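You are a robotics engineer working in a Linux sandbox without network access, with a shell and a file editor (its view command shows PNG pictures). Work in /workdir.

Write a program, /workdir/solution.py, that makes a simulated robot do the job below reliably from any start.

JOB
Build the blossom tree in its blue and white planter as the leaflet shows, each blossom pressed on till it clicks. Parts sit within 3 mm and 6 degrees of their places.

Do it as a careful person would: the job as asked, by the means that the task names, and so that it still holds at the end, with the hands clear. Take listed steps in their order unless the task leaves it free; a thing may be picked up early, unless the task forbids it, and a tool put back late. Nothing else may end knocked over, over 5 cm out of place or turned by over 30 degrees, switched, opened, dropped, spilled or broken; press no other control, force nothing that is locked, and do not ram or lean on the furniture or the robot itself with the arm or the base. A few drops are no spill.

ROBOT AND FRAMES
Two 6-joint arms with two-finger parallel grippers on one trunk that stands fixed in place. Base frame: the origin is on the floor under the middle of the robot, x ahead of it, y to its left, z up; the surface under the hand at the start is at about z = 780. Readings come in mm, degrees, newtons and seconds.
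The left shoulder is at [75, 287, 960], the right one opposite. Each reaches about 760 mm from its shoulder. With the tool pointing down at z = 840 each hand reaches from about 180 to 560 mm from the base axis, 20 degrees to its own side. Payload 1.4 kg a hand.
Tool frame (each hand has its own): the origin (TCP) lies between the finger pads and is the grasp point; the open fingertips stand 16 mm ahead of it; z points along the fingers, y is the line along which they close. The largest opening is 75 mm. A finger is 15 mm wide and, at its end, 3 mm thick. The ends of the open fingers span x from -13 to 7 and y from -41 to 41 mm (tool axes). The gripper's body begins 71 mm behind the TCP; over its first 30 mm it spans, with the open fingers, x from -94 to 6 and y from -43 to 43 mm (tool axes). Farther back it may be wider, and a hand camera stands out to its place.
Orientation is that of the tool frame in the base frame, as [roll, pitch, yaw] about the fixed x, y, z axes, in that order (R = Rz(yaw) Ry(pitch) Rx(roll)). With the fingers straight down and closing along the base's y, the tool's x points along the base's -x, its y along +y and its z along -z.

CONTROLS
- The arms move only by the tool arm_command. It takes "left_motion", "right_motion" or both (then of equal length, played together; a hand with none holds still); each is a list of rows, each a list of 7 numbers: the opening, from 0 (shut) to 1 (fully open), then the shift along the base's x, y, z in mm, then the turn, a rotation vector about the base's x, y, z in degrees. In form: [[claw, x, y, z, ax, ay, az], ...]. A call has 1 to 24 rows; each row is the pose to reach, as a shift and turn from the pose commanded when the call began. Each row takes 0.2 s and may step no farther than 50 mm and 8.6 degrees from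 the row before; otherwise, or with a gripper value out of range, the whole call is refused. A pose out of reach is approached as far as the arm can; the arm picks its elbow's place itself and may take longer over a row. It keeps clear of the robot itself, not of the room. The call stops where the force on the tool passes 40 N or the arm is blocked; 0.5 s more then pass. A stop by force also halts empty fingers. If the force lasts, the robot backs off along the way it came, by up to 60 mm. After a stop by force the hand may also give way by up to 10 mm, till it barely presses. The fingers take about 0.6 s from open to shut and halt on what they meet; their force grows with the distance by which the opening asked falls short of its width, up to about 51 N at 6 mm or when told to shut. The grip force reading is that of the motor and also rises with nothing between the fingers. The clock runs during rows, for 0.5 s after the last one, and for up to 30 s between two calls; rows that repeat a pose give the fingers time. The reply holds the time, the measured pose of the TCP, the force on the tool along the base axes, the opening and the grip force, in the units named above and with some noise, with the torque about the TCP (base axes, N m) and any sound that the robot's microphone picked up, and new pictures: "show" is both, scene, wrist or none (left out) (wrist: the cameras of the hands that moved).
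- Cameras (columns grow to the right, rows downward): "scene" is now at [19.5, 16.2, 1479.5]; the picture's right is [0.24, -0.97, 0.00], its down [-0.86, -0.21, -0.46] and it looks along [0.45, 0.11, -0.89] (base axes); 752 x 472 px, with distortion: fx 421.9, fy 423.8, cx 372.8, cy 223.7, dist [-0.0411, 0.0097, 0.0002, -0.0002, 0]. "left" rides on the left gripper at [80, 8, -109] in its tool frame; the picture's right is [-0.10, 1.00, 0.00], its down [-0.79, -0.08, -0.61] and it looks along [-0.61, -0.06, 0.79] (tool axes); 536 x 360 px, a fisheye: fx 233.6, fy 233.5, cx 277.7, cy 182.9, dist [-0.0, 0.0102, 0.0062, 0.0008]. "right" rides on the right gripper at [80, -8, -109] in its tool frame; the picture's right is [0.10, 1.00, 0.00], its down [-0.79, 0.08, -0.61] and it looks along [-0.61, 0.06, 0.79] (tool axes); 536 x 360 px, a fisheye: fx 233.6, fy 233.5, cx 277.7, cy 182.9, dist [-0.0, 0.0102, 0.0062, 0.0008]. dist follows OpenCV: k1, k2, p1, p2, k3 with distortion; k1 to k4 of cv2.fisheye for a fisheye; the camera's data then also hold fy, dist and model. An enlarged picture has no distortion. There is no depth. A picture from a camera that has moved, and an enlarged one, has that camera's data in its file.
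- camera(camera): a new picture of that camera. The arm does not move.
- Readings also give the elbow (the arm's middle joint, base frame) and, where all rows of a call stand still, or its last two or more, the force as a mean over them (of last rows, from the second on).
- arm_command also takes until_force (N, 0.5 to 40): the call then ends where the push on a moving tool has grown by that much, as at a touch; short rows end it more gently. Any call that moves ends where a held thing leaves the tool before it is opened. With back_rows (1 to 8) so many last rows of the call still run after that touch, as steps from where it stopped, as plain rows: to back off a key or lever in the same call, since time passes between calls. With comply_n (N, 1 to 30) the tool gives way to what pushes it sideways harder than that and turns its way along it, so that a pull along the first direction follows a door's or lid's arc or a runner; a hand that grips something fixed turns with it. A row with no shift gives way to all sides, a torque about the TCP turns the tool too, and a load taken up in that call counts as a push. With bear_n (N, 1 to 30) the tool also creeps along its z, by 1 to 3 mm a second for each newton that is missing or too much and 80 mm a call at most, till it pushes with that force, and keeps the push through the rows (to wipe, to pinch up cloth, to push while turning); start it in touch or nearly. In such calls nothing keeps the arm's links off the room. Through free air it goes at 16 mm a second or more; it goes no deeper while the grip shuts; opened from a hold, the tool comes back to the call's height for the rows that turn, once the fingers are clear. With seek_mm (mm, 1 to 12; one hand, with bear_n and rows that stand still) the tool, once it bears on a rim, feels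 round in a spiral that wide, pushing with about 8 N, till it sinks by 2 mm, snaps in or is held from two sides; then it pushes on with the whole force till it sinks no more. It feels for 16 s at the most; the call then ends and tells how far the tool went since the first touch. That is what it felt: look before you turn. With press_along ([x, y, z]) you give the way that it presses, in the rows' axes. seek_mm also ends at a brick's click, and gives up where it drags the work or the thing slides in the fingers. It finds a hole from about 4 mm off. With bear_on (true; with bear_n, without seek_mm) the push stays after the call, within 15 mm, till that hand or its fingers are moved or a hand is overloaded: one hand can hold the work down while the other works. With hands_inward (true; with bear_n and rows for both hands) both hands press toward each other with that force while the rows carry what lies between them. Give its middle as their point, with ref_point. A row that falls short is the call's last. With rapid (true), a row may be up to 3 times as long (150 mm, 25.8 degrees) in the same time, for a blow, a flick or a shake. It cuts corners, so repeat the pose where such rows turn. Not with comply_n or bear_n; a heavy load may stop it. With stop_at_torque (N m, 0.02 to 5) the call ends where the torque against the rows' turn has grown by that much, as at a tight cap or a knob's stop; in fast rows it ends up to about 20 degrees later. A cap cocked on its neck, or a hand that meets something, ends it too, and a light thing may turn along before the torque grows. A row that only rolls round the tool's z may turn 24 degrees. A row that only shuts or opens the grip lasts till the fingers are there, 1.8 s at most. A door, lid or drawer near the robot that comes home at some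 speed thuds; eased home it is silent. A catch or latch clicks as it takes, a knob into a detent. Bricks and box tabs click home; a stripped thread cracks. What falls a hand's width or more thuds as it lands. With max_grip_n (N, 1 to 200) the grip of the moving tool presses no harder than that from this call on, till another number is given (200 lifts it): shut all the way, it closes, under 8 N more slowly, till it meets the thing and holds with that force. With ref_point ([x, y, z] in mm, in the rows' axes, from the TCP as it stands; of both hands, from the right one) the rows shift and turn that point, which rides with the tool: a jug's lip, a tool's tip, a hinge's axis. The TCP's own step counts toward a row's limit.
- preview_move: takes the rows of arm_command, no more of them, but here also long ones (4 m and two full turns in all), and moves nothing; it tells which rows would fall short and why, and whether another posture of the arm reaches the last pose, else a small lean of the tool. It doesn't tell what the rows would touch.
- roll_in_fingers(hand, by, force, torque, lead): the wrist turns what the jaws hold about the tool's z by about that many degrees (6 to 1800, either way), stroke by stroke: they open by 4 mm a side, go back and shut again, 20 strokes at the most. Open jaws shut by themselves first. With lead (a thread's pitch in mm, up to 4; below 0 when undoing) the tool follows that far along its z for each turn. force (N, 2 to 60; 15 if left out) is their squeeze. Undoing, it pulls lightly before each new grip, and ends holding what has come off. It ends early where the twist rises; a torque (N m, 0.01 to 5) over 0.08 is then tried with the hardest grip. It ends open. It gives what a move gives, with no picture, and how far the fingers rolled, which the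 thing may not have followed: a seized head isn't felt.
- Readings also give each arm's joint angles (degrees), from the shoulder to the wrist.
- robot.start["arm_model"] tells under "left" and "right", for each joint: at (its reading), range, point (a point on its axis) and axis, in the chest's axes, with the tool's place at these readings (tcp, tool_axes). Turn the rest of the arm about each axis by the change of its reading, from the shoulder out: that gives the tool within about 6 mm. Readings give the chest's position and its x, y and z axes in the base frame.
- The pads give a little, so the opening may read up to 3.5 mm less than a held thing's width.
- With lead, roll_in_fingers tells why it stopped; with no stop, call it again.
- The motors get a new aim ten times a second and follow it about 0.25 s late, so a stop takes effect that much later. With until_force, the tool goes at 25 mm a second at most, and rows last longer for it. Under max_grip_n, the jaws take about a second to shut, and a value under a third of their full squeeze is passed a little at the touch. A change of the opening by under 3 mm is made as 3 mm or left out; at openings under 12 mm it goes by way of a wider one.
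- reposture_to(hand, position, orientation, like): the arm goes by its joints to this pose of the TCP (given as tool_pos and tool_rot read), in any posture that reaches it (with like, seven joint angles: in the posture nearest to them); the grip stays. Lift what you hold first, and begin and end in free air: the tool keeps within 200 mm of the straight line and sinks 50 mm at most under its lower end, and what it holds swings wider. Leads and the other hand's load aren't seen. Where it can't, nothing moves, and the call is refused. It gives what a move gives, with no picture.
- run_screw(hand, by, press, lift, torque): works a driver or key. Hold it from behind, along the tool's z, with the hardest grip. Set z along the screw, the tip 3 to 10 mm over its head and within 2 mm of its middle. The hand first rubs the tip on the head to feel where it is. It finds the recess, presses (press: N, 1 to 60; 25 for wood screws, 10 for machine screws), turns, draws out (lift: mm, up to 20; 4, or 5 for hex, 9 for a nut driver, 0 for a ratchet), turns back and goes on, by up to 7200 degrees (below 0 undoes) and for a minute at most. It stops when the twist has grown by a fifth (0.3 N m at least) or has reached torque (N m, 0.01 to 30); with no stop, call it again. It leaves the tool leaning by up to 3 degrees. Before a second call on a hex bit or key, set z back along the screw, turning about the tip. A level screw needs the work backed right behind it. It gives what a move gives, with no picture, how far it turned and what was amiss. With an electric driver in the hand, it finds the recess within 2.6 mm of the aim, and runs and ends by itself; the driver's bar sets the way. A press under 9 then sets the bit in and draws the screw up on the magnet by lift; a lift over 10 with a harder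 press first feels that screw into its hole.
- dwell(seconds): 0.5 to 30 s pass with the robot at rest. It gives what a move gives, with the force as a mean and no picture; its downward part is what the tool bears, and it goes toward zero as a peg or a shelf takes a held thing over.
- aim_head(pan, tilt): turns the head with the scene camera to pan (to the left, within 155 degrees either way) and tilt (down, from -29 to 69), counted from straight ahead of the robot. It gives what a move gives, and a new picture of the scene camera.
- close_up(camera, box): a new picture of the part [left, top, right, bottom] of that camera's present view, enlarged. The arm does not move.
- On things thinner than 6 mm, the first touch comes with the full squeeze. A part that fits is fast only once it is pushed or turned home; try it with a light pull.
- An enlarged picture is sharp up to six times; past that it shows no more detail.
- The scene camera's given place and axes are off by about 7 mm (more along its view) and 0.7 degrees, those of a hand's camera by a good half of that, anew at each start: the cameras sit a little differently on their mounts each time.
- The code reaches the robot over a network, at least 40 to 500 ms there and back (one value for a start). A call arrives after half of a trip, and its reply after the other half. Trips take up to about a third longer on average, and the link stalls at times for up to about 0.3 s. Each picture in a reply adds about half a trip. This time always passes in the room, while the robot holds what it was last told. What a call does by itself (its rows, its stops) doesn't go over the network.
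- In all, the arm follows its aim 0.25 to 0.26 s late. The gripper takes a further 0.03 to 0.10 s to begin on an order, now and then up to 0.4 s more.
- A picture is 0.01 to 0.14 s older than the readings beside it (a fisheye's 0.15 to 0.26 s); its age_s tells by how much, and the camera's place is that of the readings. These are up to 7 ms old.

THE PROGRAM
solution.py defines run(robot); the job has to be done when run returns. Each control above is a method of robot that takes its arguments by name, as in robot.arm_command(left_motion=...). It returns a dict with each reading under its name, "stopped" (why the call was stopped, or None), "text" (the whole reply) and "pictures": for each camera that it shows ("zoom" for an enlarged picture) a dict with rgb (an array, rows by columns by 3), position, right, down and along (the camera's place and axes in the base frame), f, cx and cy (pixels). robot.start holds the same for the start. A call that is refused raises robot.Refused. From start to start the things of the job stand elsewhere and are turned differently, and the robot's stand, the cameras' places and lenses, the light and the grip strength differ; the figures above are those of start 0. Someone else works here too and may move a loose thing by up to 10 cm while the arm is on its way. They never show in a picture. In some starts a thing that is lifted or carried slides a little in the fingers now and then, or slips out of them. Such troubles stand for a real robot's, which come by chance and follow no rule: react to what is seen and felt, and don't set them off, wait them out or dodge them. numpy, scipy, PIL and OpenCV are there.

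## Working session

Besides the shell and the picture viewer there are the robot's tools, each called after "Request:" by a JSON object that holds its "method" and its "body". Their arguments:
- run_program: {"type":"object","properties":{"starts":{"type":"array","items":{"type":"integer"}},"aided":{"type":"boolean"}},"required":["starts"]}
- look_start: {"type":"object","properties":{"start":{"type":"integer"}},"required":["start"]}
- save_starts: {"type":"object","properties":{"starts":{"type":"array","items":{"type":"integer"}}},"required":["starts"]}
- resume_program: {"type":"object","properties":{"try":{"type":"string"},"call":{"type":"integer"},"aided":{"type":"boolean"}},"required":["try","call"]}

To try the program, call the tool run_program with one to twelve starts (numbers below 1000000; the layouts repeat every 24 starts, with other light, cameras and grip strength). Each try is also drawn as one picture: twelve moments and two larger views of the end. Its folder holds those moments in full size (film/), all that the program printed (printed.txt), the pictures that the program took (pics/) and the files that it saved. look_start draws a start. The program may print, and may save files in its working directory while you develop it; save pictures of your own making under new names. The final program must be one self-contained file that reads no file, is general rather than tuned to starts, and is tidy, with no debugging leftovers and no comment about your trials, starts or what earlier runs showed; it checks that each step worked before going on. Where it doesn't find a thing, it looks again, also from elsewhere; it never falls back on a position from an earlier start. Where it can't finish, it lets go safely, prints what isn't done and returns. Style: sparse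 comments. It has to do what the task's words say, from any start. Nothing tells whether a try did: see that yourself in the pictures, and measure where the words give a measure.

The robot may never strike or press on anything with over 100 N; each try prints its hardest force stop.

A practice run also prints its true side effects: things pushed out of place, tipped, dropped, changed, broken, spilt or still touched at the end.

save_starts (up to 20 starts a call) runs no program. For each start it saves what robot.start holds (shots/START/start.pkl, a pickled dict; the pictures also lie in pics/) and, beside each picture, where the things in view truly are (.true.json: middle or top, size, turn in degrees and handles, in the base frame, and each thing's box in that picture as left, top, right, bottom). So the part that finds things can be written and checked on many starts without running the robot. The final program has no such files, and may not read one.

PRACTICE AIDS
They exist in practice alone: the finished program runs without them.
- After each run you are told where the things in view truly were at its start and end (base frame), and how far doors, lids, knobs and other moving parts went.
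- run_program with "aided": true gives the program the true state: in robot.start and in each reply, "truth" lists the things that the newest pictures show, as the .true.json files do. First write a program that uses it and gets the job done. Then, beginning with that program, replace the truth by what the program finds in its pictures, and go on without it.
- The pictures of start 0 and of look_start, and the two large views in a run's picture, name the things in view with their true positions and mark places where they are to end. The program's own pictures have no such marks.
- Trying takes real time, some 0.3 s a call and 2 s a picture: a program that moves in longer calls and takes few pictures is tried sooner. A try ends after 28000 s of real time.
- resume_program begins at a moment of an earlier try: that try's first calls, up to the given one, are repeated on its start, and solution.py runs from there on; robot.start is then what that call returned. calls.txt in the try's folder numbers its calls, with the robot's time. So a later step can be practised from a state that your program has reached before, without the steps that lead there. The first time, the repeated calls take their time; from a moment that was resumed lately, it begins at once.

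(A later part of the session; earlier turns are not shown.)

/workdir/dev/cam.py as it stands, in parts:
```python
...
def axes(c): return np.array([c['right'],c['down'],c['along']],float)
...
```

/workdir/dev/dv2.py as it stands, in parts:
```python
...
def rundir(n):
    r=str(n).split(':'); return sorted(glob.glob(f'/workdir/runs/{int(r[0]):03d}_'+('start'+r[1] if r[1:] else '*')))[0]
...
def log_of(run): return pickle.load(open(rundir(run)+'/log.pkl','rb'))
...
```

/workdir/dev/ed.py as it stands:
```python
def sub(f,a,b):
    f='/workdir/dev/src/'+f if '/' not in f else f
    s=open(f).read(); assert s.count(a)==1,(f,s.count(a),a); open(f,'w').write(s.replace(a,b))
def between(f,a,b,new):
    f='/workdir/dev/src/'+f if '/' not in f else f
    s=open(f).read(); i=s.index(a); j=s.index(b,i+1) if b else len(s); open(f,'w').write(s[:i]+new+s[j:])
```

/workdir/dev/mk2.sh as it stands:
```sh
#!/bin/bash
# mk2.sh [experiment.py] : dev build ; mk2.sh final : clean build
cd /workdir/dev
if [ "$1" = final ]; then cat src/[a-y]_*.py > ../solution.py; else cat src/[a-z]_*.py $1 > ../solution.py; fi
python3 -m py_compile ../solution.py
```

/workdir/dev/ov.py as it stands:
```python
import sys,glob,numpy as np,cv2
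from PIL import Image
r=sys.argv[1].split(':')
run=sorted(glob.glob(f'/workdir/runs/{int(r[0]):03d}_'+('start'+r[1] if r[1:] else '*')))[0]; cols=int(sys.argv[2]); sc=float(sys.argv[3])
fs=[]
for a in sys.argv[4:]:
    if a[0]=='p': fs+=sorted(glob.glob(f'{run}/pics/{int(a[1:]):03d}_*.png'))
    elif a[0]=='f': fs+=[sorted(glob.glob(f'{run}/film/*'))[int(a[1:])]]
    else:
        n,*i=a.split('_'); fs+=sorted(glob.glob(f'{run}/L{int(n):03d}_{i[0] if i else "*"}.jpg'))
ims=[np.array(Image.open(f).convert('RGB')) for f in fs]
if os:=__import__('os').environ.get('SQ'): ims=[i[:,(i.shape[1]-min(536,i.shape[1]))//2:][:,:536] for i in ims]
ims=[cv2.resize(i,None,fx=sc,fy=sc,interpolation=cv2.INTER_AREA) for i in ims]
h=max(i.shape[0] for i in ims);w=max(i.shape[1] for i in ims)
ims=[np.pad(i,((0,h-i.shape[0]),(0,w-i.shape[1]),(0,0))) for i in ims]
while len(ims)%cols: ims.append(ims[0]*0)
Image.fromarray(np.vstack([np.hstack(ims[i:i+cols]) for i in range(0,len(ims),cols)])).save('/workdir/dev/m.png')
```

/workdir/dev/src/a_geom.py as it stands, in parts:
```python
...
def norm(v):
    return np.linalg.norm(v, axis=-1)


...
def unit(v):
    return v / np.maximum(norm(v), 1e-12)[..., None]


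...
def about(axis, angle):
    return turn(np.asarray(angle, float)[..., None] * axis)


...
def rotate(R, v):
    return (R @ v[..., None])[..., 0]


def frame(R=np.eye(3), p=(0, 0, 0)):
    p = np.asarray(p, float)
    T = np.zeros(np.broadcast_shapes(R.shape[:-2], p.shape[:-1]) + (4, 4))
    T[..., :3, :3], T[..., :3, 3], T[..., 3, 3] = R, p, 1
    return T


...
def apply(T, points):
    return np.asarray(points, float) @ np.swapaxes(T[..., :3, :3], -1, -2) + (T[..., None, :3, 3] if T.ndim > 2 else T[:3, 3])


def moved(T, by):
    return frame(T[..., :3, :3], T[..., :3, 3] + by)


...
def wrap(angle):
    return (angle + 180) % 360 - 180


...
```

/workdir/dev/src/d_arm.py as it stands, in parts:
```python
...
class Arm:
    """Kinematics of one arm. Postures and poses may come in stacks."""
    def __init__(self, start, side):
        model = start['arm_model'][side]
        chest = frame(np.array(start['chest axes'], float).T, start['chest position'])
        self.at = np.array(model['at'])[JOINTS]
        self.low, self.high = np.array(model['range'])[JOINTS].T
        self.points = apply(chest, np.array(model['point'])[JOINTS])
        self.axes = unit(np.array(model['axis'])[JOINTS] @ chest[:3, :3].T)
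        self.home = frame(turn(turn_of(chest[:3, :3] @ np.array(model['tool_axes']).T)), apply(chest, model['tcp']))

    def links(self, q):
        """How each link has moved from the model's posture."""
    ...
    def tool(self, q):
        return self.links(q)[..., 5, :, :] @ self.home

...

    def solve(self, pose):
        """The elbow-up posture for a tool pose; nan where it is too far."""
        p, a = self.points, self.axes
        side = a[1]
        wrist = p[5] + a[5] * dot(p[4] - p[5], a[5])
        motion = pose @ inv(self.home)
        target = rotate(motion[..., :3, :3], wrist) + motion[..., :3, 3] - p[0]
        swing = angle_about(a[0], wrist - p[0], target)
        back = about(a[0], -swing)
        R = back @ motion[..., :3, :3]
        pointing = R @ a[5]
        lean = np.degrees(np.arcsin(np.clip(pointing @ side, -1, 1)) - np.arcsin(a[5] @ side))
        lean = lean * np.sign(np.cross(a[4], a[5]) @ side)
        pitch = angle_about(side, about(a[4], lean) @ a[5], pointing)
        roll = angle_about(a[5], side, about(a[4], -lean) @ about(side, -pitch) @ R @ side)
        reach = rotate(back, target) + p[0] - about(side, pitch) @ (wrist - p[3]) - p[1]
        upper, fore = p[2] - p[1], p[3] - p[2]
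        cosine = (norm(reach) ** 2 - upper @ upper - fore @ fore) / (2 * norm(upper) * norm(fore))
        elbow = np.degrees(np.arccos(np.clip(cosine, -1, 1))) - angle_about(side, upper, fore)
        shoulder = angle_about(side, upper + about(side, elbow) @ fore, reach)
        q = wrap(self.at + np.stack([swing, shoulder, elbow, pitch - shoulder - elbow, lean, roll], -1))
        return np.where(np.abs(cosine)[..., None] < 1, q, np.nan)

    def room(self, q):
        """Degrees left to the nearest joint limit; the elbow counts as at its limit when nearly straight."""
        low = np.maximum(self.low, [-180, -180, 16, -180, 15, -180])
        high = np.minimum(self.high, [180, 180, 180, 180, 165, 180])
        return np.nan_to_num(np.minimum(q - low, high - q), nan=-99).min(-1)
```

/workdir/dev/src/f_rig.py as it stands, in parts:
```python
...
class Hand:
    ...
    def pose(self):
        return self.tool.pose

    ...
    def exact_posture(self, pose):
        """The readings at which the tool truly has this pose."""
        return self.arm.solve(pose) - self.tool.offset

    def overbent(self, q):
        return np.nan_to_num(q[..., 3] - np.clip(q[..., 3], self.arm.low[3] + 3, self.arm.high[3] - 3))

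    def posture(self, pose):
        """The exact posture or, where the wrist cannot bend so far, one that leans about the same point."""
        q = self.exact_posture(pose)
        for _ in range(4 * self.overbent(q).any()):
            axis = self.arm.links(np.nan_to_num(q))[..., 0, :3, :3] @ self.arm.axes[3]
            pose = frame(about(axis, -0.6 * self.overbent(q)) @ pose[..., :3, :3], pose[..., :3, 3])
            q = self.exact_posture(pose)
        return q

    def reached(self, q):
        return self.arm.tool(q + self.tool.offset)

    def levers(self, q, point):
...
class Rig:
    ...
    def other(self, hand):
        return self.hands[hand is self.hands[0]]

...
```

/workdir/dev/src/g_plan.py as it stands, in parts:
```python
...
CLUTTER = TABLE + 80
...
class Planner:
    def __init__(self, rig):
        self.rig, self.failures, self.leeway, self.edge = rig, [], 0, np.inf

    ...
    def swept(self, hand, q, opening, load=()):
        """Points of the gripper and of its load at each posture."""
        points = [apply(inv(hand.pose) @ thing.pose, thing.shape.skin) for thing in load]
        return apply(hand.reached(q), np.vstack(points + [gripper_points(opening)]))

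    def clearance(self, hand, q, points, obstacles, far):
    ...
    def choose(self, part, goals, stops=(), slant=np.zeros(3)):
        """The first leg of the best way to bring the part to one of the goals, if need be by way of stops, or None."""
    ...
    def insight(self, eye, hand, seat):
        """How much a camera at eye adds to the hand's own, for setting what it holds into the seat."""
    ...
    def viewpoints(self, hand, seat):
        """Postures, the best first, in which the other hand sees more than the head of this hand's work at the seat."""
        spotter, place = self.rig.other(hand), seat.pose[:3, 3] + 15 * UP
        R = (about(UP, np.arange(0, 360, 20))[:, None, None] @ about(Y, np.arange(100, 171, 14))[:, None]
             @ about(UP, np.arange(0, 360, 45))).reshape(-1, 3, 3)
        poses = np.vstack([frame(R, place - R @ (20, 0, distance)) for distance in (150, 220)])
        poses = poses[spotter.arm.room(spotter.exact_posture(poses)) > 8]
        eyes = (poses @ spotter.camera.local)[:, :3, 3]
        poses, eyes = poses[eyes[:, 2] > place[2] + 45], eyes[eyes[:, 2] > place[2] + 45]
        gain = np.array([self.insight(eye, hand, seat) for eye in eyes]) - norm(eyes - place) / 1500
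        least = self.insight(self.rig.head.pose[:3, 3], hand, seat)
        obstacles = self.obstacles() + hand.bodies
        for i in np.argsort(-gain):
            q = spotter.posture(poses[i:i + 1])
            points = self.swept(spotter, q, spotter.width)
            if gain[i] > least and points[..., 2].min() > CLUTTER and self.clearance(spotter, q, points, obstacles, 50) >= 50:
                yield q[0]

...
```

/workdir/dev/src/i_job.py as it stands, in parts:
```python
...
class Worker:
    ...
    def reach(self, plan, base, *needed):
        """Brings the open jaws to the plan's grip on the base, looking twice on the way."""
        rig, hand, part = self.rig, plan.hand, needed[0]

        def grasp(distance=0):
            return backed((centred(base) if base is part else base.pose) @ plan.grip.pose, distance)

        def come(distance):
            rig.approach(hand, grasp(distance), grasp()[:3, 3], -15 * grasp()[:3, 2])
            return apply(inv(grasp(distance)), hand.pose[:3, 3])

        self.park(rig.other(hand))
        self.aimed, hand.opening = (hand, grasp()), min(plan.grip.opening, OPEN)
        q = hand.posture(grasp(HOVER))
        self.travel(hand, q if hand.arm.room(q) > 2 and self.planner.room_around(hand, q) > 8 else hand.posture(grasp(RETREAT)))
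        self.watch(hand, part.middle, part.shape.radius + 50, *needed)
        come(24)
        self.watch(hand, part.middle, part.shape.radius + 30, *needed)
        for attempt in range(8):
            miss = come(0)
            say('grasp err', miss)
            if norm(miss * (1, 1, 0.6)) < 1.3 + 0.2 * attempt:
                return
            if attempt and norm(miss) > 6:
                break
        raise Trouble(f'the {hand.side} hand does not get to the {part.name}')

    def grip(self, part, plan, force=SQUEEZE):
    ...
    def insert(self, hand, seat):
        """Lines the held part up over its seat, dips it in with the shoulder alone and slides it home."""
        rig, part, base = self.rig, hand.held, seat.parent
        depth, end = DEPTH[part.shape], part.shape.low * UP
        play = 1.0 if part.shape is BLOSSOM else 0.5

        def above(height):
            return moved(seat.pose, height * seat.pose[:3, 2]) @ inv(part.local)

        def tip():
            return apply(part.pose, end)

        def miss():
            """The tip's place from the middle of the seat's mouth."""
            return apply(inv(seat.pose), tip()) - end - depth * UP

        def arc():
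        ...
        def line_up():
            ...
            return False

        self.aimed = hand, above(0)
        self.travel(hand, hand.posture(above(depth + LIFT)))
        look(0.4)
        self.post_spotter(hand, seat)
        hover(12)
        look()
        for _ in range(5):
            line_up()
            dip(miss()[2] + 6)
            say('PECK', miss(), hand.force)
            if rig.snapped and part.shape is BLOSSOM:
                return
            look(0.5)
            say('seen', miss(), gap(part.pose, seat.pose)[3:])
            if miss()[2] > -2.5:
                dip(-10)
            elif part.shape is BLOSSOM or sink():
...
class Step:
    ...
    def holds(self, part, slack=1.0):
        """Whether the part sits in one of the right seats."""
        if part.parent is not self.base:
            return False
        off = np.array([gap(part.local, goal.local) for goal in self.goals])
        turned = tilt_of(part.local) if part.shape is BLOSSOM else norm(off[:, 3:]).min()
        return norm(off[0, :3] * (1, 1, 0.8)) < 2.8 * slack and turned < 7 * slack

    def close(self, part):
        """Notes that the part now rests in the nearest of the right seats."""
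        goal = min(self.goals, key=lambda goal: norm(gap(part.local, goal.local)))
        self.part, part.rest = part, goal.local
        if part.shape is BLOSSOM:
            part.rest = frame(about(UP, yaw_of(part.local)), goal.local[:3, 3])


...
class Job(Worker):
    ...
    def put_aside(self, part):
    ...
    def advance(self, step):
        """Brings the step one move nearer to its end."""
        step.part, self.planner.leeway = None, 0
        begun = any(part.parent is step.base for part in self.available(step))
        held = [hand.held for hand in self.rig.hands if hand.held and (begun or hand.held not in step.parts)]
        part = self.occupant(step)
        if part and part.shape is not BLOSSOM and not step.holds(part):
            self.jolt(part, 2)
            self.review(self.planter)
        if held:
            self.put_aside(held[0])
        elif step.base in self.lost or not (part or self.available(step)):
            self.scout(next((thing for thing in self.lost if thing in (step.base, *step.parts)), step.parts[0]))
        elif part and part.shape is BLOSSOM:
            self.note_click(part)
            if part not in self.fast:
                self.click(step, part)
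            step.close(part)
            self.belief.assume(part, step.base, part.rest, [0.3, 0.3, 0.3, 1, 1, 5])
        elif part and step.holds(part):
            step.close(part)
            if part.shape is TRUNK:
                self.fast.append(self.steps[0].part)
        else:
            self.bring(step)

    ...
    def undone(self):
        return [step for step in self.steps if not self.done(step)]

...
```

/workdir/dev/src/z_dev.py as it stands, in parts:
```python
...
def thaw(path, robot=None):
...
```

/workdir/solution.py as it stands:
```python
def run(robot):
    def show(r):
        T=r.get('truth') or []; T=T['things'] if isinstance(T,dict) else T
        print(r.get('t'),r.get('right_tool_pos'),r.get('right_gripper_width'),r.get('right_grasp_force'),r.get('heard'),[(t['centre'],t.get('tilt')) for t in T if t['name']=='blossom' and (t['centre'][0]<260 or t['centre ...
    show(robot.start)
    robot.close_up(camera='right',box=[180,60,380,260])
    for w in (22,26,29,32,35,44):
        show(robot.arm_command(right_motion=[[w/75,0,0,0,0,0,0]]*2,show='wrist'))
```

```bash
cd /workdir/dev; cat > q9.py <<'E'
from dv2 import *
for a in sys.argv[1:]:
    run,i,j=a.rsplit(':',2); print(a)
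    for e in log_of(run):
        if int(i)<=e['n']<=int(j) and 'move' in e:
            s,q0,goal,q,aim,sense,learnt,held=e['move']
            print(e['n'],'goal',goal.round(0),'err',(q-goal).round(1),'aim-goal',(aim-goal).round(1),'sense',sense.astype(int),'learnt',learnt[(sense>0).astype(int),np.arange(6)].round(1))
E
python3 q9.py 35:30:523:530 35:47:439:446 35:40:258:262 35:41:275:276
```

```text
35:30:523:530
523 goal [74. 60. 64. 10. 89. -6.] err [-0.1 -0.4  0.5 -0.6  0.  -0.1] aim-goal [ 0.  -0.3 -0.4  0.  -0.   0. ] sense [ 1  1 -1 -1  1 -1] learnt [ 0.   0.1 -0.2  0.2 -0.   0.1]
524 goal [74. 60. 64. 10. 89. -6.] err [ 0.1 -0.2 -0.1 -0.2  0.1  0. ] aim-goal [ 0.  -0.2 -0.4  0.1 -0.   0. ] sense [ 1  1 -1 -1  1 -1] learnt [ 0.   0.3 -0.4  0.4 -0.   0.1]
525 goal [74. 60. 64. 10. 89. -6.] err [-0.  -0.1 -0.4 -0.1  0.  -0.1] aim-goal [ 0.  -0.2 -0.4  0.2 -0.   0. ] sense [ 1  1 -1 -1  1 -1] learnt [ 0.   0.3 -0.4  0.4 -0.1  0.1]
526 goal [74. 60. 64. 10. 89. -6.] err [ 0.1 -0.4  0.2 -0.3  0.2  0.1] aim-goal [ 0.  -0.2 -0.4  0.2 -0.   0. ] sense [ 1  1 -1 -1  1 -1] learnt [ 0.   0.3 -0.3  0.4 -0.1  0.1]
527 goal [74. 60. 64. 10. 89. -6.] err [-0.  -0.3 -0.2 -0.   0.1  0. ] aim-goal [ 0.  -0.2 -0.4  0.2 -0.1  0. ] sense [ 1  1 -1 -1  1 -1] learnt [ 0.   0.4 -0.3  0.5 -0.1  0.1]
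528 goal [74. 60. 64. 10. 89. -6.] err [ 0.  -0.5  0.2 -0.3  0.1  0.1] aim-goal [ 0.  -0.1 -0.4  0.2 -0.1  0. ] sense [ 1  1 -1 -1  1 -1] learnt [ 0.   0.5 -0.3  0.5 -0.1  0.1]
529 goal [74. 60. 64. 10. 89. -6.] err [-0.  -0.4  0.1 -0.5  0.1  0.1] aim-goal [ 0.  -0.1 -0.4  0.2 -0.1  0. ] sense [ 1  1 -1 -1  1 -1] learnt [ 0.   0.6 -0.3  0.5 -0.2  0.1]
530 goal [74. 60. 64. 10. 89. -6.] err [-0.1 -0.4  0.  -0.2 -0.1 -0.1] aim-goal [ 0.  -0.1 -0.4  0.3 -0.1 -0. ] sense [ 1  1 -1 -1  1 -1] learnt [ 0.   0.6 -0.3  0.6 -0.2  0. ]
35:47:439:446
439 goal [ 19.  36.  97.  43. 112.  87.] err [ 0.  -0.4 -0.1 -0.  -0.2 -0. ] aim-goal [-0.  -0.1 -0.2 -0.1  0.   0. ] sense [ 1  1  1 -1  1 -1] learnt [-0.   0.1 -0.1  0.   0.1  0.1]
440 goal [ 19.  36.  97.  43. 112.  87.] err [-0.1 -0.2 -0.3 -0.1 -0.1 -0.1] aim-goal [-0.  -0.1 -0.1 -0.1  0.1  0. ] sense [ 1  1  1 -1  1 -1] learnt [-0.   0.2 -0.   0.   0.1  0.1]
441 goal [ 19.  36.  97.  43. 112.  87.] err [-0.1 -0.  -0.6 -0.  -0.2 -0.2] aim-goal [ 0.  -0.1 -0.1 -0.1  0.1  0. ] sense [ 1  1  1 -1  1 -1] learnt [0.  0.2 0.  0.  0.2 0.1]
442 goal [ 19.  36.  97.  43. 112.  87.] err [-0.1 -0.2 -0.4 -0.3  0.1 -0.1] aim-goal [ 0.  -0.1 -0.  -0.1  0.1  0.1] sense [ 1  1  1 -1  1 -1] learnt [0.  0.2 0.2 0.  0.2 0.2]
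443 goal [ 19.  36.  97.  43. 112.  87.] err [-0.1 -0.4 -0.1  0.1 -0.2 -0.1] aim-goal [ 0.  -0.  -0.  -0.   0.1  0.1] sense [ 1  1  1 -1  1 -1] learnt [0.1 0.3 0.2 0.1 0.2 0.2]
444 goal [ 19.  36.  97.  43. 112.  87.] err [-0.1 -0.2 -0.3 -0.5  0.2 -0.1] aim-goal [ 0.   0.   0.  -0.   0.1  0.1] sense [ 1  1  1 -1  1 -1] learnt [0.1 0.4 0.3 0.1 0.2 0.2]
445 goal [ 19.  36.  97.  43. 112.  87.] err [-0.1 -0.4 -0.2 -0.1 -0.2  0. ] aim-goal [0.1 0.  0.  0.  0.1 0.1] sense [ 1  1  1 -1  1 -1] learnt [0.1 0.4 0.3 0.2 0.1 0.2]
446 goal [ 19.  36.  97.  43. 112.  87.] err [-0.2 -0.4 -0.3  0.1  0.   0. ] aim-goal [0.1 0.1 0.1 0.  0.1 0.1] sense [ 1  1  1 -1  1 -1] learnt [0.2 0.5 0.4 0.2 0.2 0.2]
35:40:258:262
258 goal [63. 61. 37. 59. 94. 14.] err [-0.  -0.  -0.3  0.2  0.1  0.1] aim-goal [-0.  -0.3 -0.3 -0.1 -0.  -0. ] sense [ 1  1  1 -1  1 -1] learnt [-0.  -0.  -0.1 -0.1 -0.1  0. ]
259 goal [63. 61. 37. 59. 94. 14.] err [-0.   0.8 -0.6  0.6 -0.1  0.1] aim-goal [-0.  -0.3 -0.2 -0.2 -0.  -0.1] sense [ 1  1  1 -1  1 -1] learnt [-0.  -0.  -0.  -0.2 -0.1 -0. ]
260 goal [63. 61. 37. 59. 94. 14.] err [ 0.1  0.6 -0.7  0.7  0.  -0. ] aim-goal [ 0.  -0.4 -0.1 -0.2 -0.  -0.1] sense [ 1  1  1 -1  1 -1] learnt [ 0.  -0.2  0.1 -0.3 -0.  -0.1]
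261 goal [63. 61. 37. 59. 94. 14.] err [-0.   0.2 -0.6 -0.2  0.  -0.1] aim-goal [-0.  -0.5 -0.1 -0.3 -0.  -0.1] sense [ 1  1  1 -1  1 -1] learnt [-0.  -0.3  0.3 -0.5 -0.1 -0. ]
262 goal [63. 61. 37. 59. 94. 14.] err [-0.1  0.6  0.2 -0.3  0.  -0. ] aim-goal [-0.  -0.5 -0.  -0.3 -0.  -0. ] sense [ 1  1  1 -1  1 -1] learnt [-0.  -0.4  0.4 -0.4 -0.1 -0. ]
35:41:275:276
275 goal [69. 63. 39. 51. 99. 18.] err [-0.   0.2  0.4 -0.1 -0.   0.1] aim-goal [ 0.  -0.4 -0.2 -0.1  0.  -0. ] sense [ 1  1 -1 -1  1 -1] learnt [ 0.  -0.1  0.1 -0.1  0.1 -0. ]
276 goal [69. 63. 39. 51. 99. 18.] err [ 0.1 -0.3 -0.3 -0.3  0.  -0.2] aim-goal [ 0.  -0.4 -0.2 -0.1  0.  -0. ] sense [ 1  1 -1 -1  1 -1] learnt [ 0.  -0.2 -0.  -0.   0.1 -0. ]
```

```bash
cd /workdir/dev; sed -i 's/if attempt and norm(miss) > 6:/if attempt and norm(miss) > 8:/' src/i_job.py; grep -nE "PLAN|PECK|seen|insight|spotter|TROUBLE|sunk" ../runs/035_start44/dev.txt | sed -n 8,48p | cut -c1-130
```

```text
70:[67] sunk [ 0.14 -0.31 -0.12 -0.2   0.27 -0.43] [ 0.1  1.  -2. ]
87:[89] PLAN trunk left 0.5 10.0 [ 22.31  -4.1  124.75] [-0.04  0.43 -0.9 ] goal
97:[109] head insight 0.05
98:[111] spotter [ 32.84 -10.01 149.89 -23.7   65.43 -10.12] 0.88
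108:[125] PECK [-1.59 -1.34 -5.54] [-0.1  0.7 -0.7]
110:[127] seen [-1.65 -0.97 -5.04] [ 0.92  1.16 -0.31]
112:[131] sunk [-0.32  0.51 -0.32  0.01  0.17  0.  ] [ 1.7 -2.1  0.1]
117:[135] PLAN envelope left 3.0 28 [ 0.   -8.52 52.52] [ 0.    0.82 -0.57] goal
128:[153] head insight 0.0
144:[163] PECK [-0.47  0.74 -2.29] [-0.6  2.  -0.4]
148:[164] seen [-0.34  0.73 -2.18] [ 0.89  0.46 -0.17]
160:[174] PECK [ 0.57 -0.11 -0.79] [-0.6  1.4  0.1]
164:[175] seen [ 0.62 -0.31 -0.77] [ 0.62  0.72 -0.49]
171:[181] PECK [ 0.5   0.14 -2.15] [0.2 1.5 0.3]
175:[182] seen [ 0.3   0.17 -1.95] [0.25 1.11 0.01]
186:[189] PECK [ 0.01 -0.41 -1.19] [-0.8  0.3  0.3]
189:[190] seen [ 0.29 -1.5  -0.7 ] [ 0.78  0.47 -0.29]
196:[195] PECK [-1.14  1.46 -2.64] [-0.2  1.2  1.1]
199:[196] seen [-0.6   1.02 -2.42] [ 0.68 -0.   -0.04]
202:[198] TROUBLE the envelope does not go into its place
204:[202] PLAN envelope left 3.6 27.0 [ 0.04 -9.06 57.45] [-0.    0.84 -0.55] goal
207:[204] head insight 0.0
220:[214] PECK [ 0.21 -0.51 -1.04] [0.  1.2 0.3]
223:[215] seen [ 0.35 -0.54 -0.84] [ 0.41  0.27 -0.17]
235:[225] PECK [-0.35  0.88 -1.79] [0.1 0.9 0. ]
238:[226] seen [-0.28  0.32 -1.73] [ 0.6   0.68 -0.25]
247:[233] PECK [-0.77  0.51 -1.05] [ 0.4  1.1 -0.3]
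250:[234] seen [-0.44 -0.18 -1.02] [0.6  0.48 0.05]
256:[239] PECK [-0.07  0.47 -1.11] [-1.1  1.5 -0.7]
259:[240] seen [ 0.25  0.37 -0.85] [ 0.46 -0.33 -0.76]
269:[248] PECK [ 0.3  -0.43 -1.16] [-1.3  1.5  1.3]
272:[249] seen [ 0.43 -0.93 -0.9 ] [ 0.14  1.19 -0.25]
275:[251] TROUBLE the envelope does not go into its place
288:[268] TROUBLE there is no way to grip the envelope
295:[270] TROUBLE there is no way to grip the envelope
302:[272] TROUBLE there is no way to grip the envelope
309:[274] TROUBLE there is no way to grip the envelope
316:[276] TROUBLE there is no way to grip the envelope
323:[278] TROUBLE there is no way to grip the envelope
330:[280] TROUBLE there is no way to grip the envelope
337:[282] PLAN envelope right 22.2 56.0 [ 0.04 15.63 28.  ] [-0.13 -0.99 -0.  ] STOP
```

```bash
cd /workdir/dev; python3 q9.py 35:44:162:165 35:44:173:176 35:44:213:216 35:44:125:125 | cut -c1-120; cat tb.py; python3 tb.py 35:44 envelope 150 260 | head -50; python3 tb.py 35:44 planter 0 260 | head
```

```text
35:44:162:165
163 goal [ 61.  21. 110.  17. 139.  55.] err [-0.  -0.4 -0.  -0.2  0.3 -0.1] aim-goal [ 0.  -0.1 -0.3  0.1  0.2  0.1] se
165 goal [ 61.  20. 110.  16. 139.  55.] err [-0.1  0.1 -0.   0.   0.  -0. ] aim-goal [ 0.  -0.1 -0.3  0.1  0.2  0.1] se
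35:44:173:176
174 goal [ 61.  21. 110.  17. 138.  55.] err [-0.  -0.7  0.1 -0.1 -0.   0. ] aim-goal [ 0.1 -0.1 -0.2 -0.   0.2  0.1] se
176 goal [ 61.  19. 110.  17. 138.  55.] err [-0.   0.1 -0.1  0.1  0.1 -0.1] aim-goal [ 0.1 -0.1 -0.2 -0.   0.2  0. ] se
35:44:213:216
214 goal [ 61.  21. 111.  16. 139.  55.] err [ 0.  -0.7  0.1 -0.1  0.  -0. ] aim-goal [ 0.  -0.2 -0.2 -0.   0.1 -0. ] se
216 goal [ 61.  19. 111.  16. 139.  55.] err [-0.1 -0.1 -0.1  0.1 -0.   0. ] aim-goal [ 0.  -0.2 -0.2 -0.   0.1 -0. ] se
35:44:125:125
125 goal [ 45.  33.  61.  70. 109.  19.] err [-0.  -0.2  0.2 -0.1 -0.1  0. ] aim-goal [ 0.  -0.2 -0.3  0.   0.2 -0. ] se
from dv2 import *
# tb.py RUN:START name a b : true places of things of that name as they change
L=log_of(sys.argv[1]); name=sys.argv[2]; a,b=map(int,sys.argv[3:5]); seen=[]
for e in L:
    T=e.get('truth')
    if not T: continue
    T=T['things'] if isinstance(T,dict) else T
    for t in T:
        if name in t['name'] and (name!='blossom' or t['name']==name):
            c=np.array(t['centre'])
            if all(norm(c-s)>4 for s in seen):
                seen.append(c)
                if a<=e['n']<=b and (c[2]<830 or len(sys.argv)>5): print(e['n'],t['name'],c,t.get('yaw'),t.get('tilt'))
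1 planter [402.  34. 806.] -84.0 0
```

```bash
cd /workdir/dev; cat > q10.py <<'E'
from dv2 import *
L=log_of(sys.argv[1]); a,b=map(int,sys.argv[2:4]); last=None
for e in L:
    T=e.get('truth')
    if not T or not a<=e['n']<=b: continue
    T=T['things'] if isinstance(T,dict) else T
    d={t['name']:t for t in T}
    if 'lucky envelope' in d and 'planter' in d:
        t,p=d['lucky envelope'],d['planter']
        loc=about(UP,-p['yaw'])@(np.array(t['centre'])-np.array(p['centre'])*(1,1,0))-SLOT
        s=(loc.round(1).tolist(),round(wrap(t['yaw']-p['yaw'])),t['tilt'])
        if s!=last: print(e['n'],s)
        last=s
E
python3 q10.py 35:44 160 260 | head -50; python3 q10.py 35:44 400 2000 | tail -3; SQ=1 python3 ov.py 35:44 2 1 $(grep -A3 -E "^\[174\] PECK" ../runs/035_start44/dev.txt | grep -o "look[0-9]*" | head -1 | sed 's/look//')
```

```text
160 ([1.3, -0.7, 866.0], 1, 0)
161 ([0.2, -1.6, 865.0], 1, 0)
163 ([-0.7, -1.5, 860.0], 1, 1)
165 ([1.3, -0.7, 869.0], 1, 1)
167 ([0.2, -1.6, 867.0], 1, 0)
169 ([1.1, -2.7, 867.0], 1, 0)
170 ([0.0, -3.6, 867.0], 1, 0)
171 ([0.1, -2.6, 866.0], 1, 0)
172 ([1.1, -2.7, 868.0], 1, 0)
174 ([0.1, -2.6, 862.0], 1, 1)
176 ([1.2, -1.7, 871.0], 1, 0)
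178 ([-0.7, -1.5, 867.0], 0, 1)
180 ([0.2, -1.6, 867.0], 1, 0)
181 ([-0.7, -1.5, 861.0], 1, 1)
183 ([1.3, -0.7, 870.0], 1, 1)
185 ([2.0, -3.8, 868.0], 1, 1)
187 ([0.9, -4.7, 867.0], 1, 1)
189 ([-0.1, -4.6, 862.0], 1, 1)
191 ([2.0, -3.8, 873.0], 1, 1)
193 ([-0.9, -2.5, 865.0], 1, 1)
195 ([-1.8, -2.4, 860.0], 1, 2)
197 ([0.3, -0.6, 870.0], 1, 2)
201 ([-0.7, -1.5, 895.0], 1, 2)
203 ([-0.9, -2.5, 882.0], 1, 1)
205 ([1.3, -0.7, 874.0], 0, 0)
207 ([2.2, -1.8, 868.0], 0, 1)
209 ([0.2, -1.6, 867.0], 1, 1)
210 ([1.1, -2.7, 868.0], 1, 1)
211 ([2.1, -2.8, 868.0], 1, 1)
212 ([0.1, -2.6, 867.0], 1, 1)
214 ([-1.0, -3.5, 862.0], 1, 1)
216 ([1.1, -2.7, 872.0], 1, 1)
218 ([-0.7, -1.5, 865.0], 1, 1)
220 ([0.0, -3.6, 867.0], 1, 1)
221 ([0.0, -3.6, 866.0], 1, 1)
222 ([1.1, -2.7, 868.0], 1, 1)
223 ([0.2, -1.6, 868.0], 1, 1)
225 ([-1.8, -2.4, 861.0], 1, 1)
227 ([1.2, -1.7, 871.0], 1, 1)
229 ([0.1, -2.6, 867.0], 1, 1)
231 ([0.1, -2.6, 868.0], 1, 1)
233 ([-2.0, -3.4, 862.0], 1, 1)
235 ([0.1, -2.6, 871.0], 1, 1)
237 ([0.1, -2.6, 868.0], 1, 1)
239 ([-1.0, -3.5, 862.0], 1, 1)
241 ([1.1, -2.7, 873.0], 1, 1)
243 ([-0.7, -1.5, 868.0], 2, 1)
245 ([1.1, -2.7, 868.0], 1, 0)
246 ([0.0, -3.6, 866.0], 1, 0)
248 ([-1.0, -3.5, 862.0], 1, 0)
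400 ([0.1, -2.6, 846.0], 0, 9)
```

```bash
cd /workdir/dev; ls ../runs/035_start44/C*.pk | head -12 | xargs -n1 basename | tr '\n' ' '; grep -h "head insight" -A1 ../runs/035_*/dev.txt | grep -E "insight|spotter" | awk '/insight/{if(p!=""){print p, "none"}; p=$4} /spotter/{print p, "spot", $NF; p=""}' | awk '$1<0.5{ if($2=="none") n++; else s++; if($2=="none") printf "%s ", $1} END{print "\nnone",n,"spot",s}'; cat > q11.py <<'E'
from dv2 import *
job,_=thaw(rundir('35:44')+'/C202.pk',robot=object()); P=job.planner; hand=job.rig.hands[0]; step=job.undone()[0]
seat=min(step.goals,key=lambda g:norm(gap(g.pose,hand.held.pose)))
spotter, place = P.rig.other(hand), seat.pose[:3, 3] + 15 * UP
R = (about(UP, np.arange(0, 360, 20))[:, None, None] @ about(Y, np.arange(100, 171, 14))[:, None] @ about(UP, np.arange(0, 360, 45))).reshape(-1, 3, 3)
poses = np.vstack([frame(R, place - R @ (20, 0, distance)) for distance in (150, 220,290)])
poses = poses[spotter.arm.room(spotter.exact_posture(poses)) > 8]
eyes = (poses @ spotter.camera.local)[:, :3, 3]
poses, eyes = poses[eyes[:, 2] > place[2] + 45], eyes[eyes[:, 2] > place[2] + 45]
ins=np.array([P.insight(eye, hand, seat) for eye in eyes]); gain = ins - norm(eyes - place) / 1500
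obstacles = P.obstacles() + hand.bodies
print(len(poses),place,hand.camera.pose[:3,3])
for i in np.argsort(-gain)[:14]:
    q = spotter.posture(poses[i:i + 1]); points = P.swept(spotter, q, spotter.width)
    print(round(ins[i],2),round(gain[i],2),eyes[i].round(),points[...,2].min().round(),round(P.clearance(spotter, q, points, obstacles, 50)))
E
python3 q11.py
```

```text
C006.pk C029.pk C072.pk C089.pk C135.pk C202.pk C255.pk C264.pk C268.pk C270.pk C272.pk C274.pk 0.0 0.0 0.0 0.0 0.0 
none 5 spot 126
348 [373.85  -1.35 833.54] [230.57 -21.67 914.34]
0.87 0.69 [ 425. -257.  882.] 864.0 -17
0.83 0.66 [ 334. -259.  882.] 864.0 -10
0.81 0.64 [ 436.  -76. 1081.] 965.0 -28
0.8 0.62 [ 450. -207.  982.] 799.0 -63
0.79 0.62 [ 446. -132. 1053.] 955.0 -14
0.79 0.61 [ 379. -260.  894.] 872.0 -9
0.78 0.61 [ 378. -258.  902.] 872.0 -9
0.77 0.59 [ 290. -246.  894.] 872.0 -10
0.74 0.56 [ 249. -230.  882.] 864.0 38
0.73 0.56 [ 422. -238.  943.] 927.0 2
0.78 0.55 [ 462. -270. 1011.] 828.0 -59
0.73 0.55 [ 354. -247.  933.] 860.0 -21
0.75 0.53 [ 279. -309.  923.] 900.0 -10
0.7 0.52 [ 338. -240.  943.] 927.0 -1
```

```bash
cd /workdir/dev; python3 - <<'E'
from ed import *
sub('g_plan.py','''        for i in np.argsort(-gain):
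''','''        for need, i in itertools.product((50, 28), np.argsort(-gain)[:(gain > least).sum()]):
''')
sub('g_plan.py','''if gain[i] > least and points[..., 2].min() > CLUTTER and self.clearance(spotter, q, points, obstacles, 50) >= 50:''','''if points[..., 2].min() > CLUTTER and self.clearance(spotter, q, points, obstacles, need) >= need:''')
sub('i_job.py','''        play = 1.0 if part.shape is BLOSSOM else 0.5

        def above(height):
            return moved(seat.pose, height * seat.pose[:3, 2]) @ inv(part.local)
''','''        play, aside = 1.0 if part.shape is BLOSSOM else 0.5, np.zeros(3)

        def above(height):
            return moved(seat.pose, aside + height * seat.pose[:3, 2]) @ inv(part.local)
''')
sub('i_job.py','return apply(inv(seat.pose), tip()) - end - depth * UP','return apply(inv(seat.pose), tip() - aside) - end - depth * UP')
sub('i_job.py','''        for _ in range(5):
            line_up()
''','''        for farther in (0, 0, 2, -2) + (0,) * (part.shape is BLOSSOM) + (3.5, -3.5, 0) * (part.shape is not BLOSSOM):
            aside = farther * (0.6 if self.spotter else 1) * unit((tip() - hand.camera.pose[:3, 3]) * (1, 1, 0))
            line_up()
''')
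sub('i_job.py','''        """Lines the held part up over its seat, dips it in with the shoulder alone and slides it home."""''','''        """Lines the held part up over its seat, dips it in with the shoulder alone and slides it home.

        Where it meets the rim, it is tried nearer to and farther from the camera, which judges that way worst.
        """''')
sub('i_job.py','for farther in (0, 0, 2, -2) + (0,) * (part.shape is BLOSSOM) + (3.5, -3.5, 0) * (part.shape is not BLOSSOM):','for farther in (0, 0, 2, -2, 3.5, -3.5):')
E
grep -nE "^\[25[1-9]\]|^\[26[0-8]\]" ../runs/035_start44/dev.txt | cut -c1-150
```

```text
273:[251] look155 0.2s planter:0.78(0.3,0.1) moss plate:0.60(0.1,0.0) trunk:0.81(0.2,0.1) envelope:0.96(0.3,0.2)
274:[251] look156 0.2s planter:0.79(0.6,0.1) moss plate:0.59(0.1,0.0) trunk:0.80(0.2,0.1) envelope:0.96(0.7,1.1)
275:[251] TROUBLE the envelope does not go into its place
276:[255] CHECKPOINT 255
277:[259] look157 0.2s planter:0.88(1.3,1.6) moss plate:0.81(0.1,0.1) trunk:0.96(0.4,1.6)
278:[259] REVIEW planter [] 
280:[259] ASIDE [ 349.03  418.95 1077.67] None
281:[264] CHECKPOINT 264
282:[268] look158 0.0s envelope:0.99(7.8,3.5)
283:[268] look159 0.0s envelope:1.00(5.9,3.7)
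284:[268] look160 0.0s envelope:1.00(5.9,3.7)
285:[268] look161 0.0s envelope:0.99(7.8,3.5)
286:[268] FOUND envelope envel(-4,8,-4|1,91/90)
287:[268] CHECKPOINT 268
288:[268] TROUBLE there is no way to grip the envelope
289:[268] CHECKPOINT 268
```

```bash
cd /workdir/dev; python3 - <<'E'
from dv2 import *
job,_=thaw(rundir('35:44')+'/C255.pk',robot=object())
print([t.name for t in job.lost],[t.name for t in job.fast],[(s.name,s.tries,s.part and s.part.name, s.part and gap(s.part.local,s.goals[0].local)) for s in job.steps[:3]], [s.name for s in job.undone()][:2])
E
sed -n 278,280p ../runs/035_start44/dev.txt; grep -n "trunk" ../runs/035_start44/dev.txt | sed -n 30,120p | grep -oE "^[0-9]+:\[[0-9]+\]|trunk:[0-9.]+\([0-9.,]+\)" | paste - - | awk '{printf "%s ", $2}' | cut -c1-1500
```

```text
[] ['moss plate'] [('moss plate', 3, 'moss plate', array([ 1.11, -0.12, -0.56,  0.12, -0.08, -1.12])), ('trunk', 3, 'trunk', array([ 0.95,  4.7 , -2.66, -2.63, -1.02,  2.32])), ('envelope', 2, None, None)] ['trunk', 'envelope']
[259] REVIEW planter [] 
   moss plate [ 0.97 -0.1  -0.52  0.12 -0.14 -1.05]
[259] ASIDE [ 349.03  418.95 1077.67] None
trunk:0.45(0.3,0.1) trunk:0.45(0.2,0.1) trunk:0.00(0.1,0.0) trunk:0.00(0.1,0.0) trunk:0.00(0.1,0.0) trunk:0.00(0.1,0.0) trunk:0.00(0.0,0.0) trunk:0.00(0.1,0.0) trunk:0.00(0.1,0.0) trunk:0.00(0.0,0.0) trunk:0.00(0.0,0.0) trunk:0.00(0.0,0.0) trunk:0.00(0.0,0.0) trunk:0.43(0.5,0.2) trunk:0.43(0.5,0.2) trunk:0.41(0.3,0.1) trunk:0.00(0.1,0.0) trunk:0.00(0.1,0.0) trunk:0.00(0.0,0.0) trunk:0.00(0.0,0.0) trunk:0.00(0.1,0.0) trunk:0.00(0.1,0.0) trunk:0.00(0.1,0.0) trunk:0.00(0.0,0.0) trunk:0.00(0.0,0.0) trunk:0.41(0.4,0.2) trunk:0.40(0.4,0.3) trunk:0.42(0.4,0.3) trunk:0.41(0.2,0.2) trunk:0.45(0.3,0.3) trunk:0.53(0.2,0.2) trunk:0.42(0.3,0.2) trunk:0.40(0.3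,0.2) trunk:0.60(0.3,0.1) trunk:0.58(0.3,0.1) trunk:0.51(0.2,0.1) trunk:0.55(0.2,0.2) trunk:0.75(0.2,0.1) trunk:0.75(0.3,0.1) trunk:0.73(0.3,0.2) trunk:0.72(0.3,0.2) trunk:0.78(0.3,0.3) trunk:0.75(0.2,0.2) trunk:0.77(0.3,0.2) trunk:0.75(0.2,0.2) trunk:0.77(0.3,0.3) trunk:0.75(0.3,0.3) trunk:0.84(0.3,0.3) trunk:0.85(0.3,0.2) trunk:0.73(0.2,0.1) trunk:0.83(0.3,0.1) trunk:0.82(0.3,0.3) trunk:0.83(0.3,0.2) trunk:0.76(0.3,0.2) trunk:0.75(0.3,0.2) trunk:0.79(0.2,0.2) trunk:0.79(0.3,0.2) trunk:0.81(0.2,0.0) trunk:0.81(0.2,0.0) trunk:0.80(0.3,0.1) trunk:0.80(0.3,0.2) trunk:0.78(0.2,0.1) trunk:0.78(0.2,0.1) trunk:0.80(0.2,0.2) trunk:0.80(0.2,0.2) trunk:0.82(0.2,0.1) trunk:0.83(0.2,0.1) trunk:0.75(0.2,0.1) trunk:0.73(0.2,0.1) trunk:0.79(0.3,0.2) trunk:0.79(0.2,0.2) trunk:0.84(0.1,0.1) trunk:0.86(0.1,0.1) trunk:0.80(0.2,0.0) trunk:0.78(0.2,0.0) 
```

```bash
cd /workdir/dev; python3 - <<'E'
from ed import *
sub('i_job.py','''        if held:
            self.put_aside(held[0])
''','''        if part and part.shape is not BLOSSOM and part not in self.lost and step.holds(part):
            step.close(part)
            if part.shape is TRUNK:
                self.fast.append(self.steps[0].part)
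        elif held:
            self.put_aside(held[0])
''')
sub('i_job.py','''        elif part and step.holds(part):
            step.close(part)
            if part.shape is TRUNK:
                self.fast.append(self.steps[0].part)
        else:''','''        else:''')
E
grep -nE "^\[(17[0-9]|18[0-9]|19[0-9])\]" ../runs/035_start42/dev.txt | cut -c1-150 | grep -v look | head -30; cat ff.sh
```

```text
141:[175] grasp err [-1.12  0.86 -0.19]
142:[176] grasp err [-0.2  -0.21  0.22]
143:[177] width 9.5 10.4
145:[180] lifted 11 1.3 9.5 burden 0.2
146:[181] lifted 33.5 1.8 9.5 burden 0.5
148:[184] TROUBLE the left arm cannot reach that far
149:[188] CHECKPOINT 188
150:[193] CHECKPOINT 193
153:[197] FOUND long branch long (-11,-3,7|-0,64/65)
154:[197] PLAN long branch right 6.6 9.5 [-29.73   5.44  25.44] [-0.62 -0.69 -0.37] STOP
cd /workdir/dev; (python3 feas.py 0 2 4 6 8 10 12 14 16 18 20 22 > /tmp/f1.txt 2>&1 & python3 feas.py 1 3 5 7 9 11 13 15 17 19 21 23 > /tmp/f2.txt 2>&1; wait); cat /tmp/f1.txt /tmp/f2.txt | sort -n
```

```bash
cd /workdir/dev; grep -E "^\[1(6|7|8)[0-9]\]" ../runs/035_start42/dev.txt | cut -c1-150 | grep -E "PLAN|look" | tail -7;  python3 - <<'E'
from dv2 import *
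job,_=thaw(rundir('35:42')+'/C188.pk',robot=object()); hand=job.rig.hands[0]; part=hand.held; step=job.undone()[0]; seat=step.goals[0]
print(step.name, seat.pose[:3,3], hand.tool.offset)
for h in (0,15,33):
    print(hand.exact_posture(moved(seat.pose,h*UP)@inv(part.local)))
print(inv(part.local))
job,_=thaw(rundir('35:42')+'/C%03d.pk'%max(int(f[-6:-3]) for f in glob.glob(rundir('35:42')+'/C*.pk') if int(f[-6:-3])<180),robot=object()); hand=job.rig.hands[0]; step=job.undone()[0]; seat=step.goals[0]
part,plan=job.choose(step); print(plan.hand.side,plan.cost,plan.seat.pose[:3,3],plan.grip.pose)
for h in (0,15,33):
    print(hand.exact_posture(moved(plan.seat.pose,h*UP)@plan.grip.pose))
E
```

```text
[161] look72 0.7s planter:0.64(1.7,0.3) moss plate:0.77(0.0,0.0) trunk:0.86(0.2,0.1) envelope:0.00(0.0,0.0) blossom:0.92(0.0,0.1)
[165] look73 0.8s planter:0.60(0.8,0.5) moss plate:0.89(0.0,0.2) trunk:0.90(0.1,0.2) envelope:0.98(0.6,0.7) finger:0.56 finger:0.49 blossom:0.94(0.2,0
[165] PLAN long branch left 0.7 10.4 [-29.51 -23.51  54.27] [ 0.24  0.24 -0.94] goal
[171] look74 0.3s long branch:1.00(0.1,0.1) short branch:0.97(0.2,0.2) finger:0.92 finger:1.00
[174] look75 0.2s long branch:0.98(0.0,0.0) short branch:0.97(0.1,0.1) finger:0.90 finger:0.96
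[179] look76 0.2s long branch:0.96(0.8,2.4) short branch:0.97(0.0,0.0)
[184] look77 0.1s long branch:0.99(0.4,0.2) short branch:0.98(0.0,0.0)
long branch [446.44 -56.95 890.53] [-0.49  0.03  0.01  1.63 -2.01  0.02]
[43.2  48.63 42.54 70.27 93.83  7.9 ]
[43.2  50.63 35.36 75.45 93.83  7.9 ]
[43.2  57.78 17.14 86.52 93.83  7.9 ]
[[ -0.69  -0.7    0.21 -26.42]
 [ -0.67   0.72   0.21 -20.66]
 [ -0.29   0.    -0.96  55.95]
 [  0.     0.     0.     1.  ]]Traceback (most recent call last):
  File "<stdin>", line 8, in <module>
  File "/workdir/dev/src/i_job.py", line 516, in choose
    places = self.free_places() + [part.middle[:2]] * (part.parent is None)
             ~~~~~~~~~~~~~~~~^^
  File "/workdir/dev/src/i_job.py", line 492, in free_places
    return self.clearings[:5] + [(x, y) for x in np.arange(self.planner.edge + 45, self.planter.middle[0] + 30, 55)
                                                           ^^^^^^^^^^^^^^^^^
AttributeError: 'Planner' object has no attribute 'edge'
```

```bash
cd /workdir/dev; python3 - <<'E'
from ed import *
between('f_rig.py','''    def posture(self, pose):''','''    def reached(''','''    def posture(self, pose):
        """The exact posture or, where the wrist cannot bend or the arm stretch so far, one that leans about the same point."""
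        for _ in range(5):
            q = self.exact_posture(pose)
            lean = 0.6 * self.overbent(q) + np.where(q[..., 2] > 20, 0, 1.5)
            if not lean.any():
                break
            axis = unit(np.cross(self.arm.wrist_at(pose) - self.arm.points[0], UP))
            pose = frame(about(axis, lean) @ pose[..., :3, :3], pose[..., :3, 3])
        return q

''')
sub('d_arm.py','''    def solve(self, pose):''','''    def wrist_at(self, pose):
        motion = pose @ inv(self.home)
        return rotate(motion[..., :3, :3], self.wrist) + motion[..., :3, 3]

    def solve(self, pose):''')
sub('d_arm.py','''        p, a = self.points, self.axes
        side = a[1]
        wrist = p[5] + a[5] * dot(p[4] - p[5], a[5])
        motion = pose @ inv(self.home)
        target = rotate(motion[..., :3, :3], wrist) + motion[..., :3, 3] - p[0]
''','''        p, a, wrist = self.points, self.axes, self.wrist
        side, target = a[1], self.wrist_at(pose) - p[0]
''')
sub('d_arm.py','R = back @ motion[..., :3, :3]','R = back @ pose[..., :3, :3] @ self.home[:3, :3].T')
sub('d_arm.py','''apply(chest, model['tcp']))
''','''apply(chest, model['tcp']))
        self.wrist = self.points[5] + self.axes[5] * dot(self.points[4] - self.points[5], self.axes[5])
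''')
E
cat >> dv2.py <<'E'
Planner.edge=250.0
Arm.wrist=property(lambda s:s.points[5]+s.axes[5]*dot(s.points[4]-s.points[5],s.axes[5]),lambda s,v:None)
E
python3 - <<'E'
from dv2 import *
job,_=thaw(rundir('35:42')+'/C188.pk',robot=object()); hand=job.rig.hands[0]; part=hand.held; step=job.undone()[0]; seat=step.goals[0]
for h in (0,15,33,40,60,90):
    T=moved(seat.pose,h*UP)@inv(part.local); q=hand.posture(T); print(q, gap(hand.reached(q),T) if np.isfinite(q).all() else '')
T=frame(about(Y,180),(330,200,1080)); print(hand.exact_posture(T),hand.posture(T), hand.posture(np.array([T,moved(T,-200*UP)])), hand.arm.high)
E
```

```text
[43.2  48.63 42.54 70.27 93.83  7.9 ] [-0. -0. -0. -0.  0. -0.]
[43.2  50.63 35.36 75.45 93.83  7.9 ] [-0. -0. -0. -0.  0. -0.]
[43.2  48.11 36.01 74.9  93.83  7.9 ] [-0.   -0.   -0.   -1.64 -1.77 -0.  ]
[43.2  52.99 25.   81.95 93.83  7.9 ] [-0.   -0.   -0.   -1.02 -1.1  -0.  ]
[43.2  49.57 27.   80.37 93.83  7.9 ] [-0.   -0.   -0.   -3.05 -3.31 -0.  ]
[nan nan nan nan nan nan] 
[ 18.17  18.13  59.89 100.32  92.01  17.65] [18.17  5.   75.22 85.13 92.01 17.65] [[ 18.17   5.    75.22  85.13  92.01  17.65]
 [ 18.17  16.47 108.85  53.02  92.01  17.65]] [173. 118. 175.  88. 178. 118.]
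```

```bash
cd /workdir/dev; bash ff.sh 2>&1 | cut -c1-170; cat x0.py; ./mk2.sh x0.py
```

```text
                                                 ~~~~~~~~~^^^^^^^^^^^^^^^^^^^^^^^^^^^^^^^^^^^^^^^^^^^^^^^^^^^^^^^^^
                                                 ~~~~~~~~~^^^^^^^^^^^^^^^^^^^^^^^^^^^^^^^^^^^^^^^^^^^^^^^^^^^^^^^^^
                ~~~~~~~~~~^^^^^^
                ~~~~~~~~~~^^^^^^
             ~~~~~~~~~~~~~~~~^^
             ~~~~~~~~~~~~~~~~^^
    places = self.free_places() + [part.middle[:2]] * (part.parent is None)
    places = self.free_places() + [part.middle[:2]] * (part.parent is None)
    return self.clearings[:5] + [(x, y) for x in np.arange(self.planner.edge + 45, self.planter.middle[0] + 30, 55)
    return self.clearings[:5] + [(x, y) for x in np.arange(self.planner.edge + 45, self.planter.middle[0] + 30, 55)
    try: part,p=job.choose(step) or (_ for _ in ()).throw(Trouble())
    try: part,p=job.choose(step) or (_ for _ in ()).throw(Trouble())
  File "/workdir/dev/feas.py", line 41, in <module>
  File "/workdir/dev/feas.py", line 41, in <module>
  File "/workdir/dev/src/i_job.py", line 492, in free_places
  File "/workdir/dev/src/i_job.py", line 492, in free_places
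  File "/workdir/dev/src/i_job.py", line 516, in choose
  File "/workdir/dev/src/i_job.py", line 516, in choose
Traceback (most recent call last):
Traceback (most recent call last):
ValueError: Maximum allowed size exceeded
ValueError: Maximum allowed size exceeded
```

```bash
cd /workdir/dev; sed -i 's/self.leeway, self.edge = rig, \[\], 0, np.inf/self.leeway, self.edge = rig, [], 0, 500.0/' src/g_plan.py; sed -n 20,45p feas.py
```

```text
        job.planter.local=moved(job.planter.local@spin(r.uniform(-8,8)),vec(r.uniform(-5,25),r.uniform(-15,15),0))
        job.rack.local=moved(job.rack.local@spin(r.uniform(-8,8)),vec(r.uniform(-35,35),r.uniform(-10,40),0))
    for h in rig.hands: pose_hand(h,PARK)
    return job
def pose_hand(h,q):
    h.q=q.copy(); h.belief.drive(h.tool,h.q)
    for body, link in zip(h.limbs, h.arm.links(h.q)[1:]): body.local = link
def describe(p):
    g=p.grip.pose
    return '%s%.1f w%.0f t%.0f'%(p.hand.side[0],p.cost,p.grip.width,180-tilt_of(g))
if __name__=='__main__':
  for s in map(int,sys.argv[1:]) if sys.argv[1:] else range(24):
    job=world(s); o=[];t0=time.time(); M=job.steps[0].parts[0]; job.clearings=[apply(M.pose,(x,0,0))[:2] for x in (0,-50,50)]
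    for step in job.steps:
        d=''
        if step is job.steps[1]:
            for b in job.hemmed_in():
                p=job.planner.choose(b,job.table_stops(b,job.clearings[:3])); d+='(NOC)' if p is None else '(C%.1f)'%p.cost
                if p: b.local=p.seat.local
        if not any(p in job.rig.things and p.parent in(None,job.rack) for p in step.parts): o.append('-'); continue
        for i in range(5):
            try: part,p=job.choose(step) or (_ for _ in ()).throw(Trouble())
            except Trouble: d+='NONE'; part=step.parts[0]; p=Plan(None,None,step.goals[0],0); 
            else: d+=describe(p) if part.shape is not BLOSSOM else '%s%.1f'%(p.hand.side[0],p.cost)
            if 'NONE' in d and part.shape is BLOSSOM: break
            part.parent,part.local=p.seat.parent,p.seat.local
```

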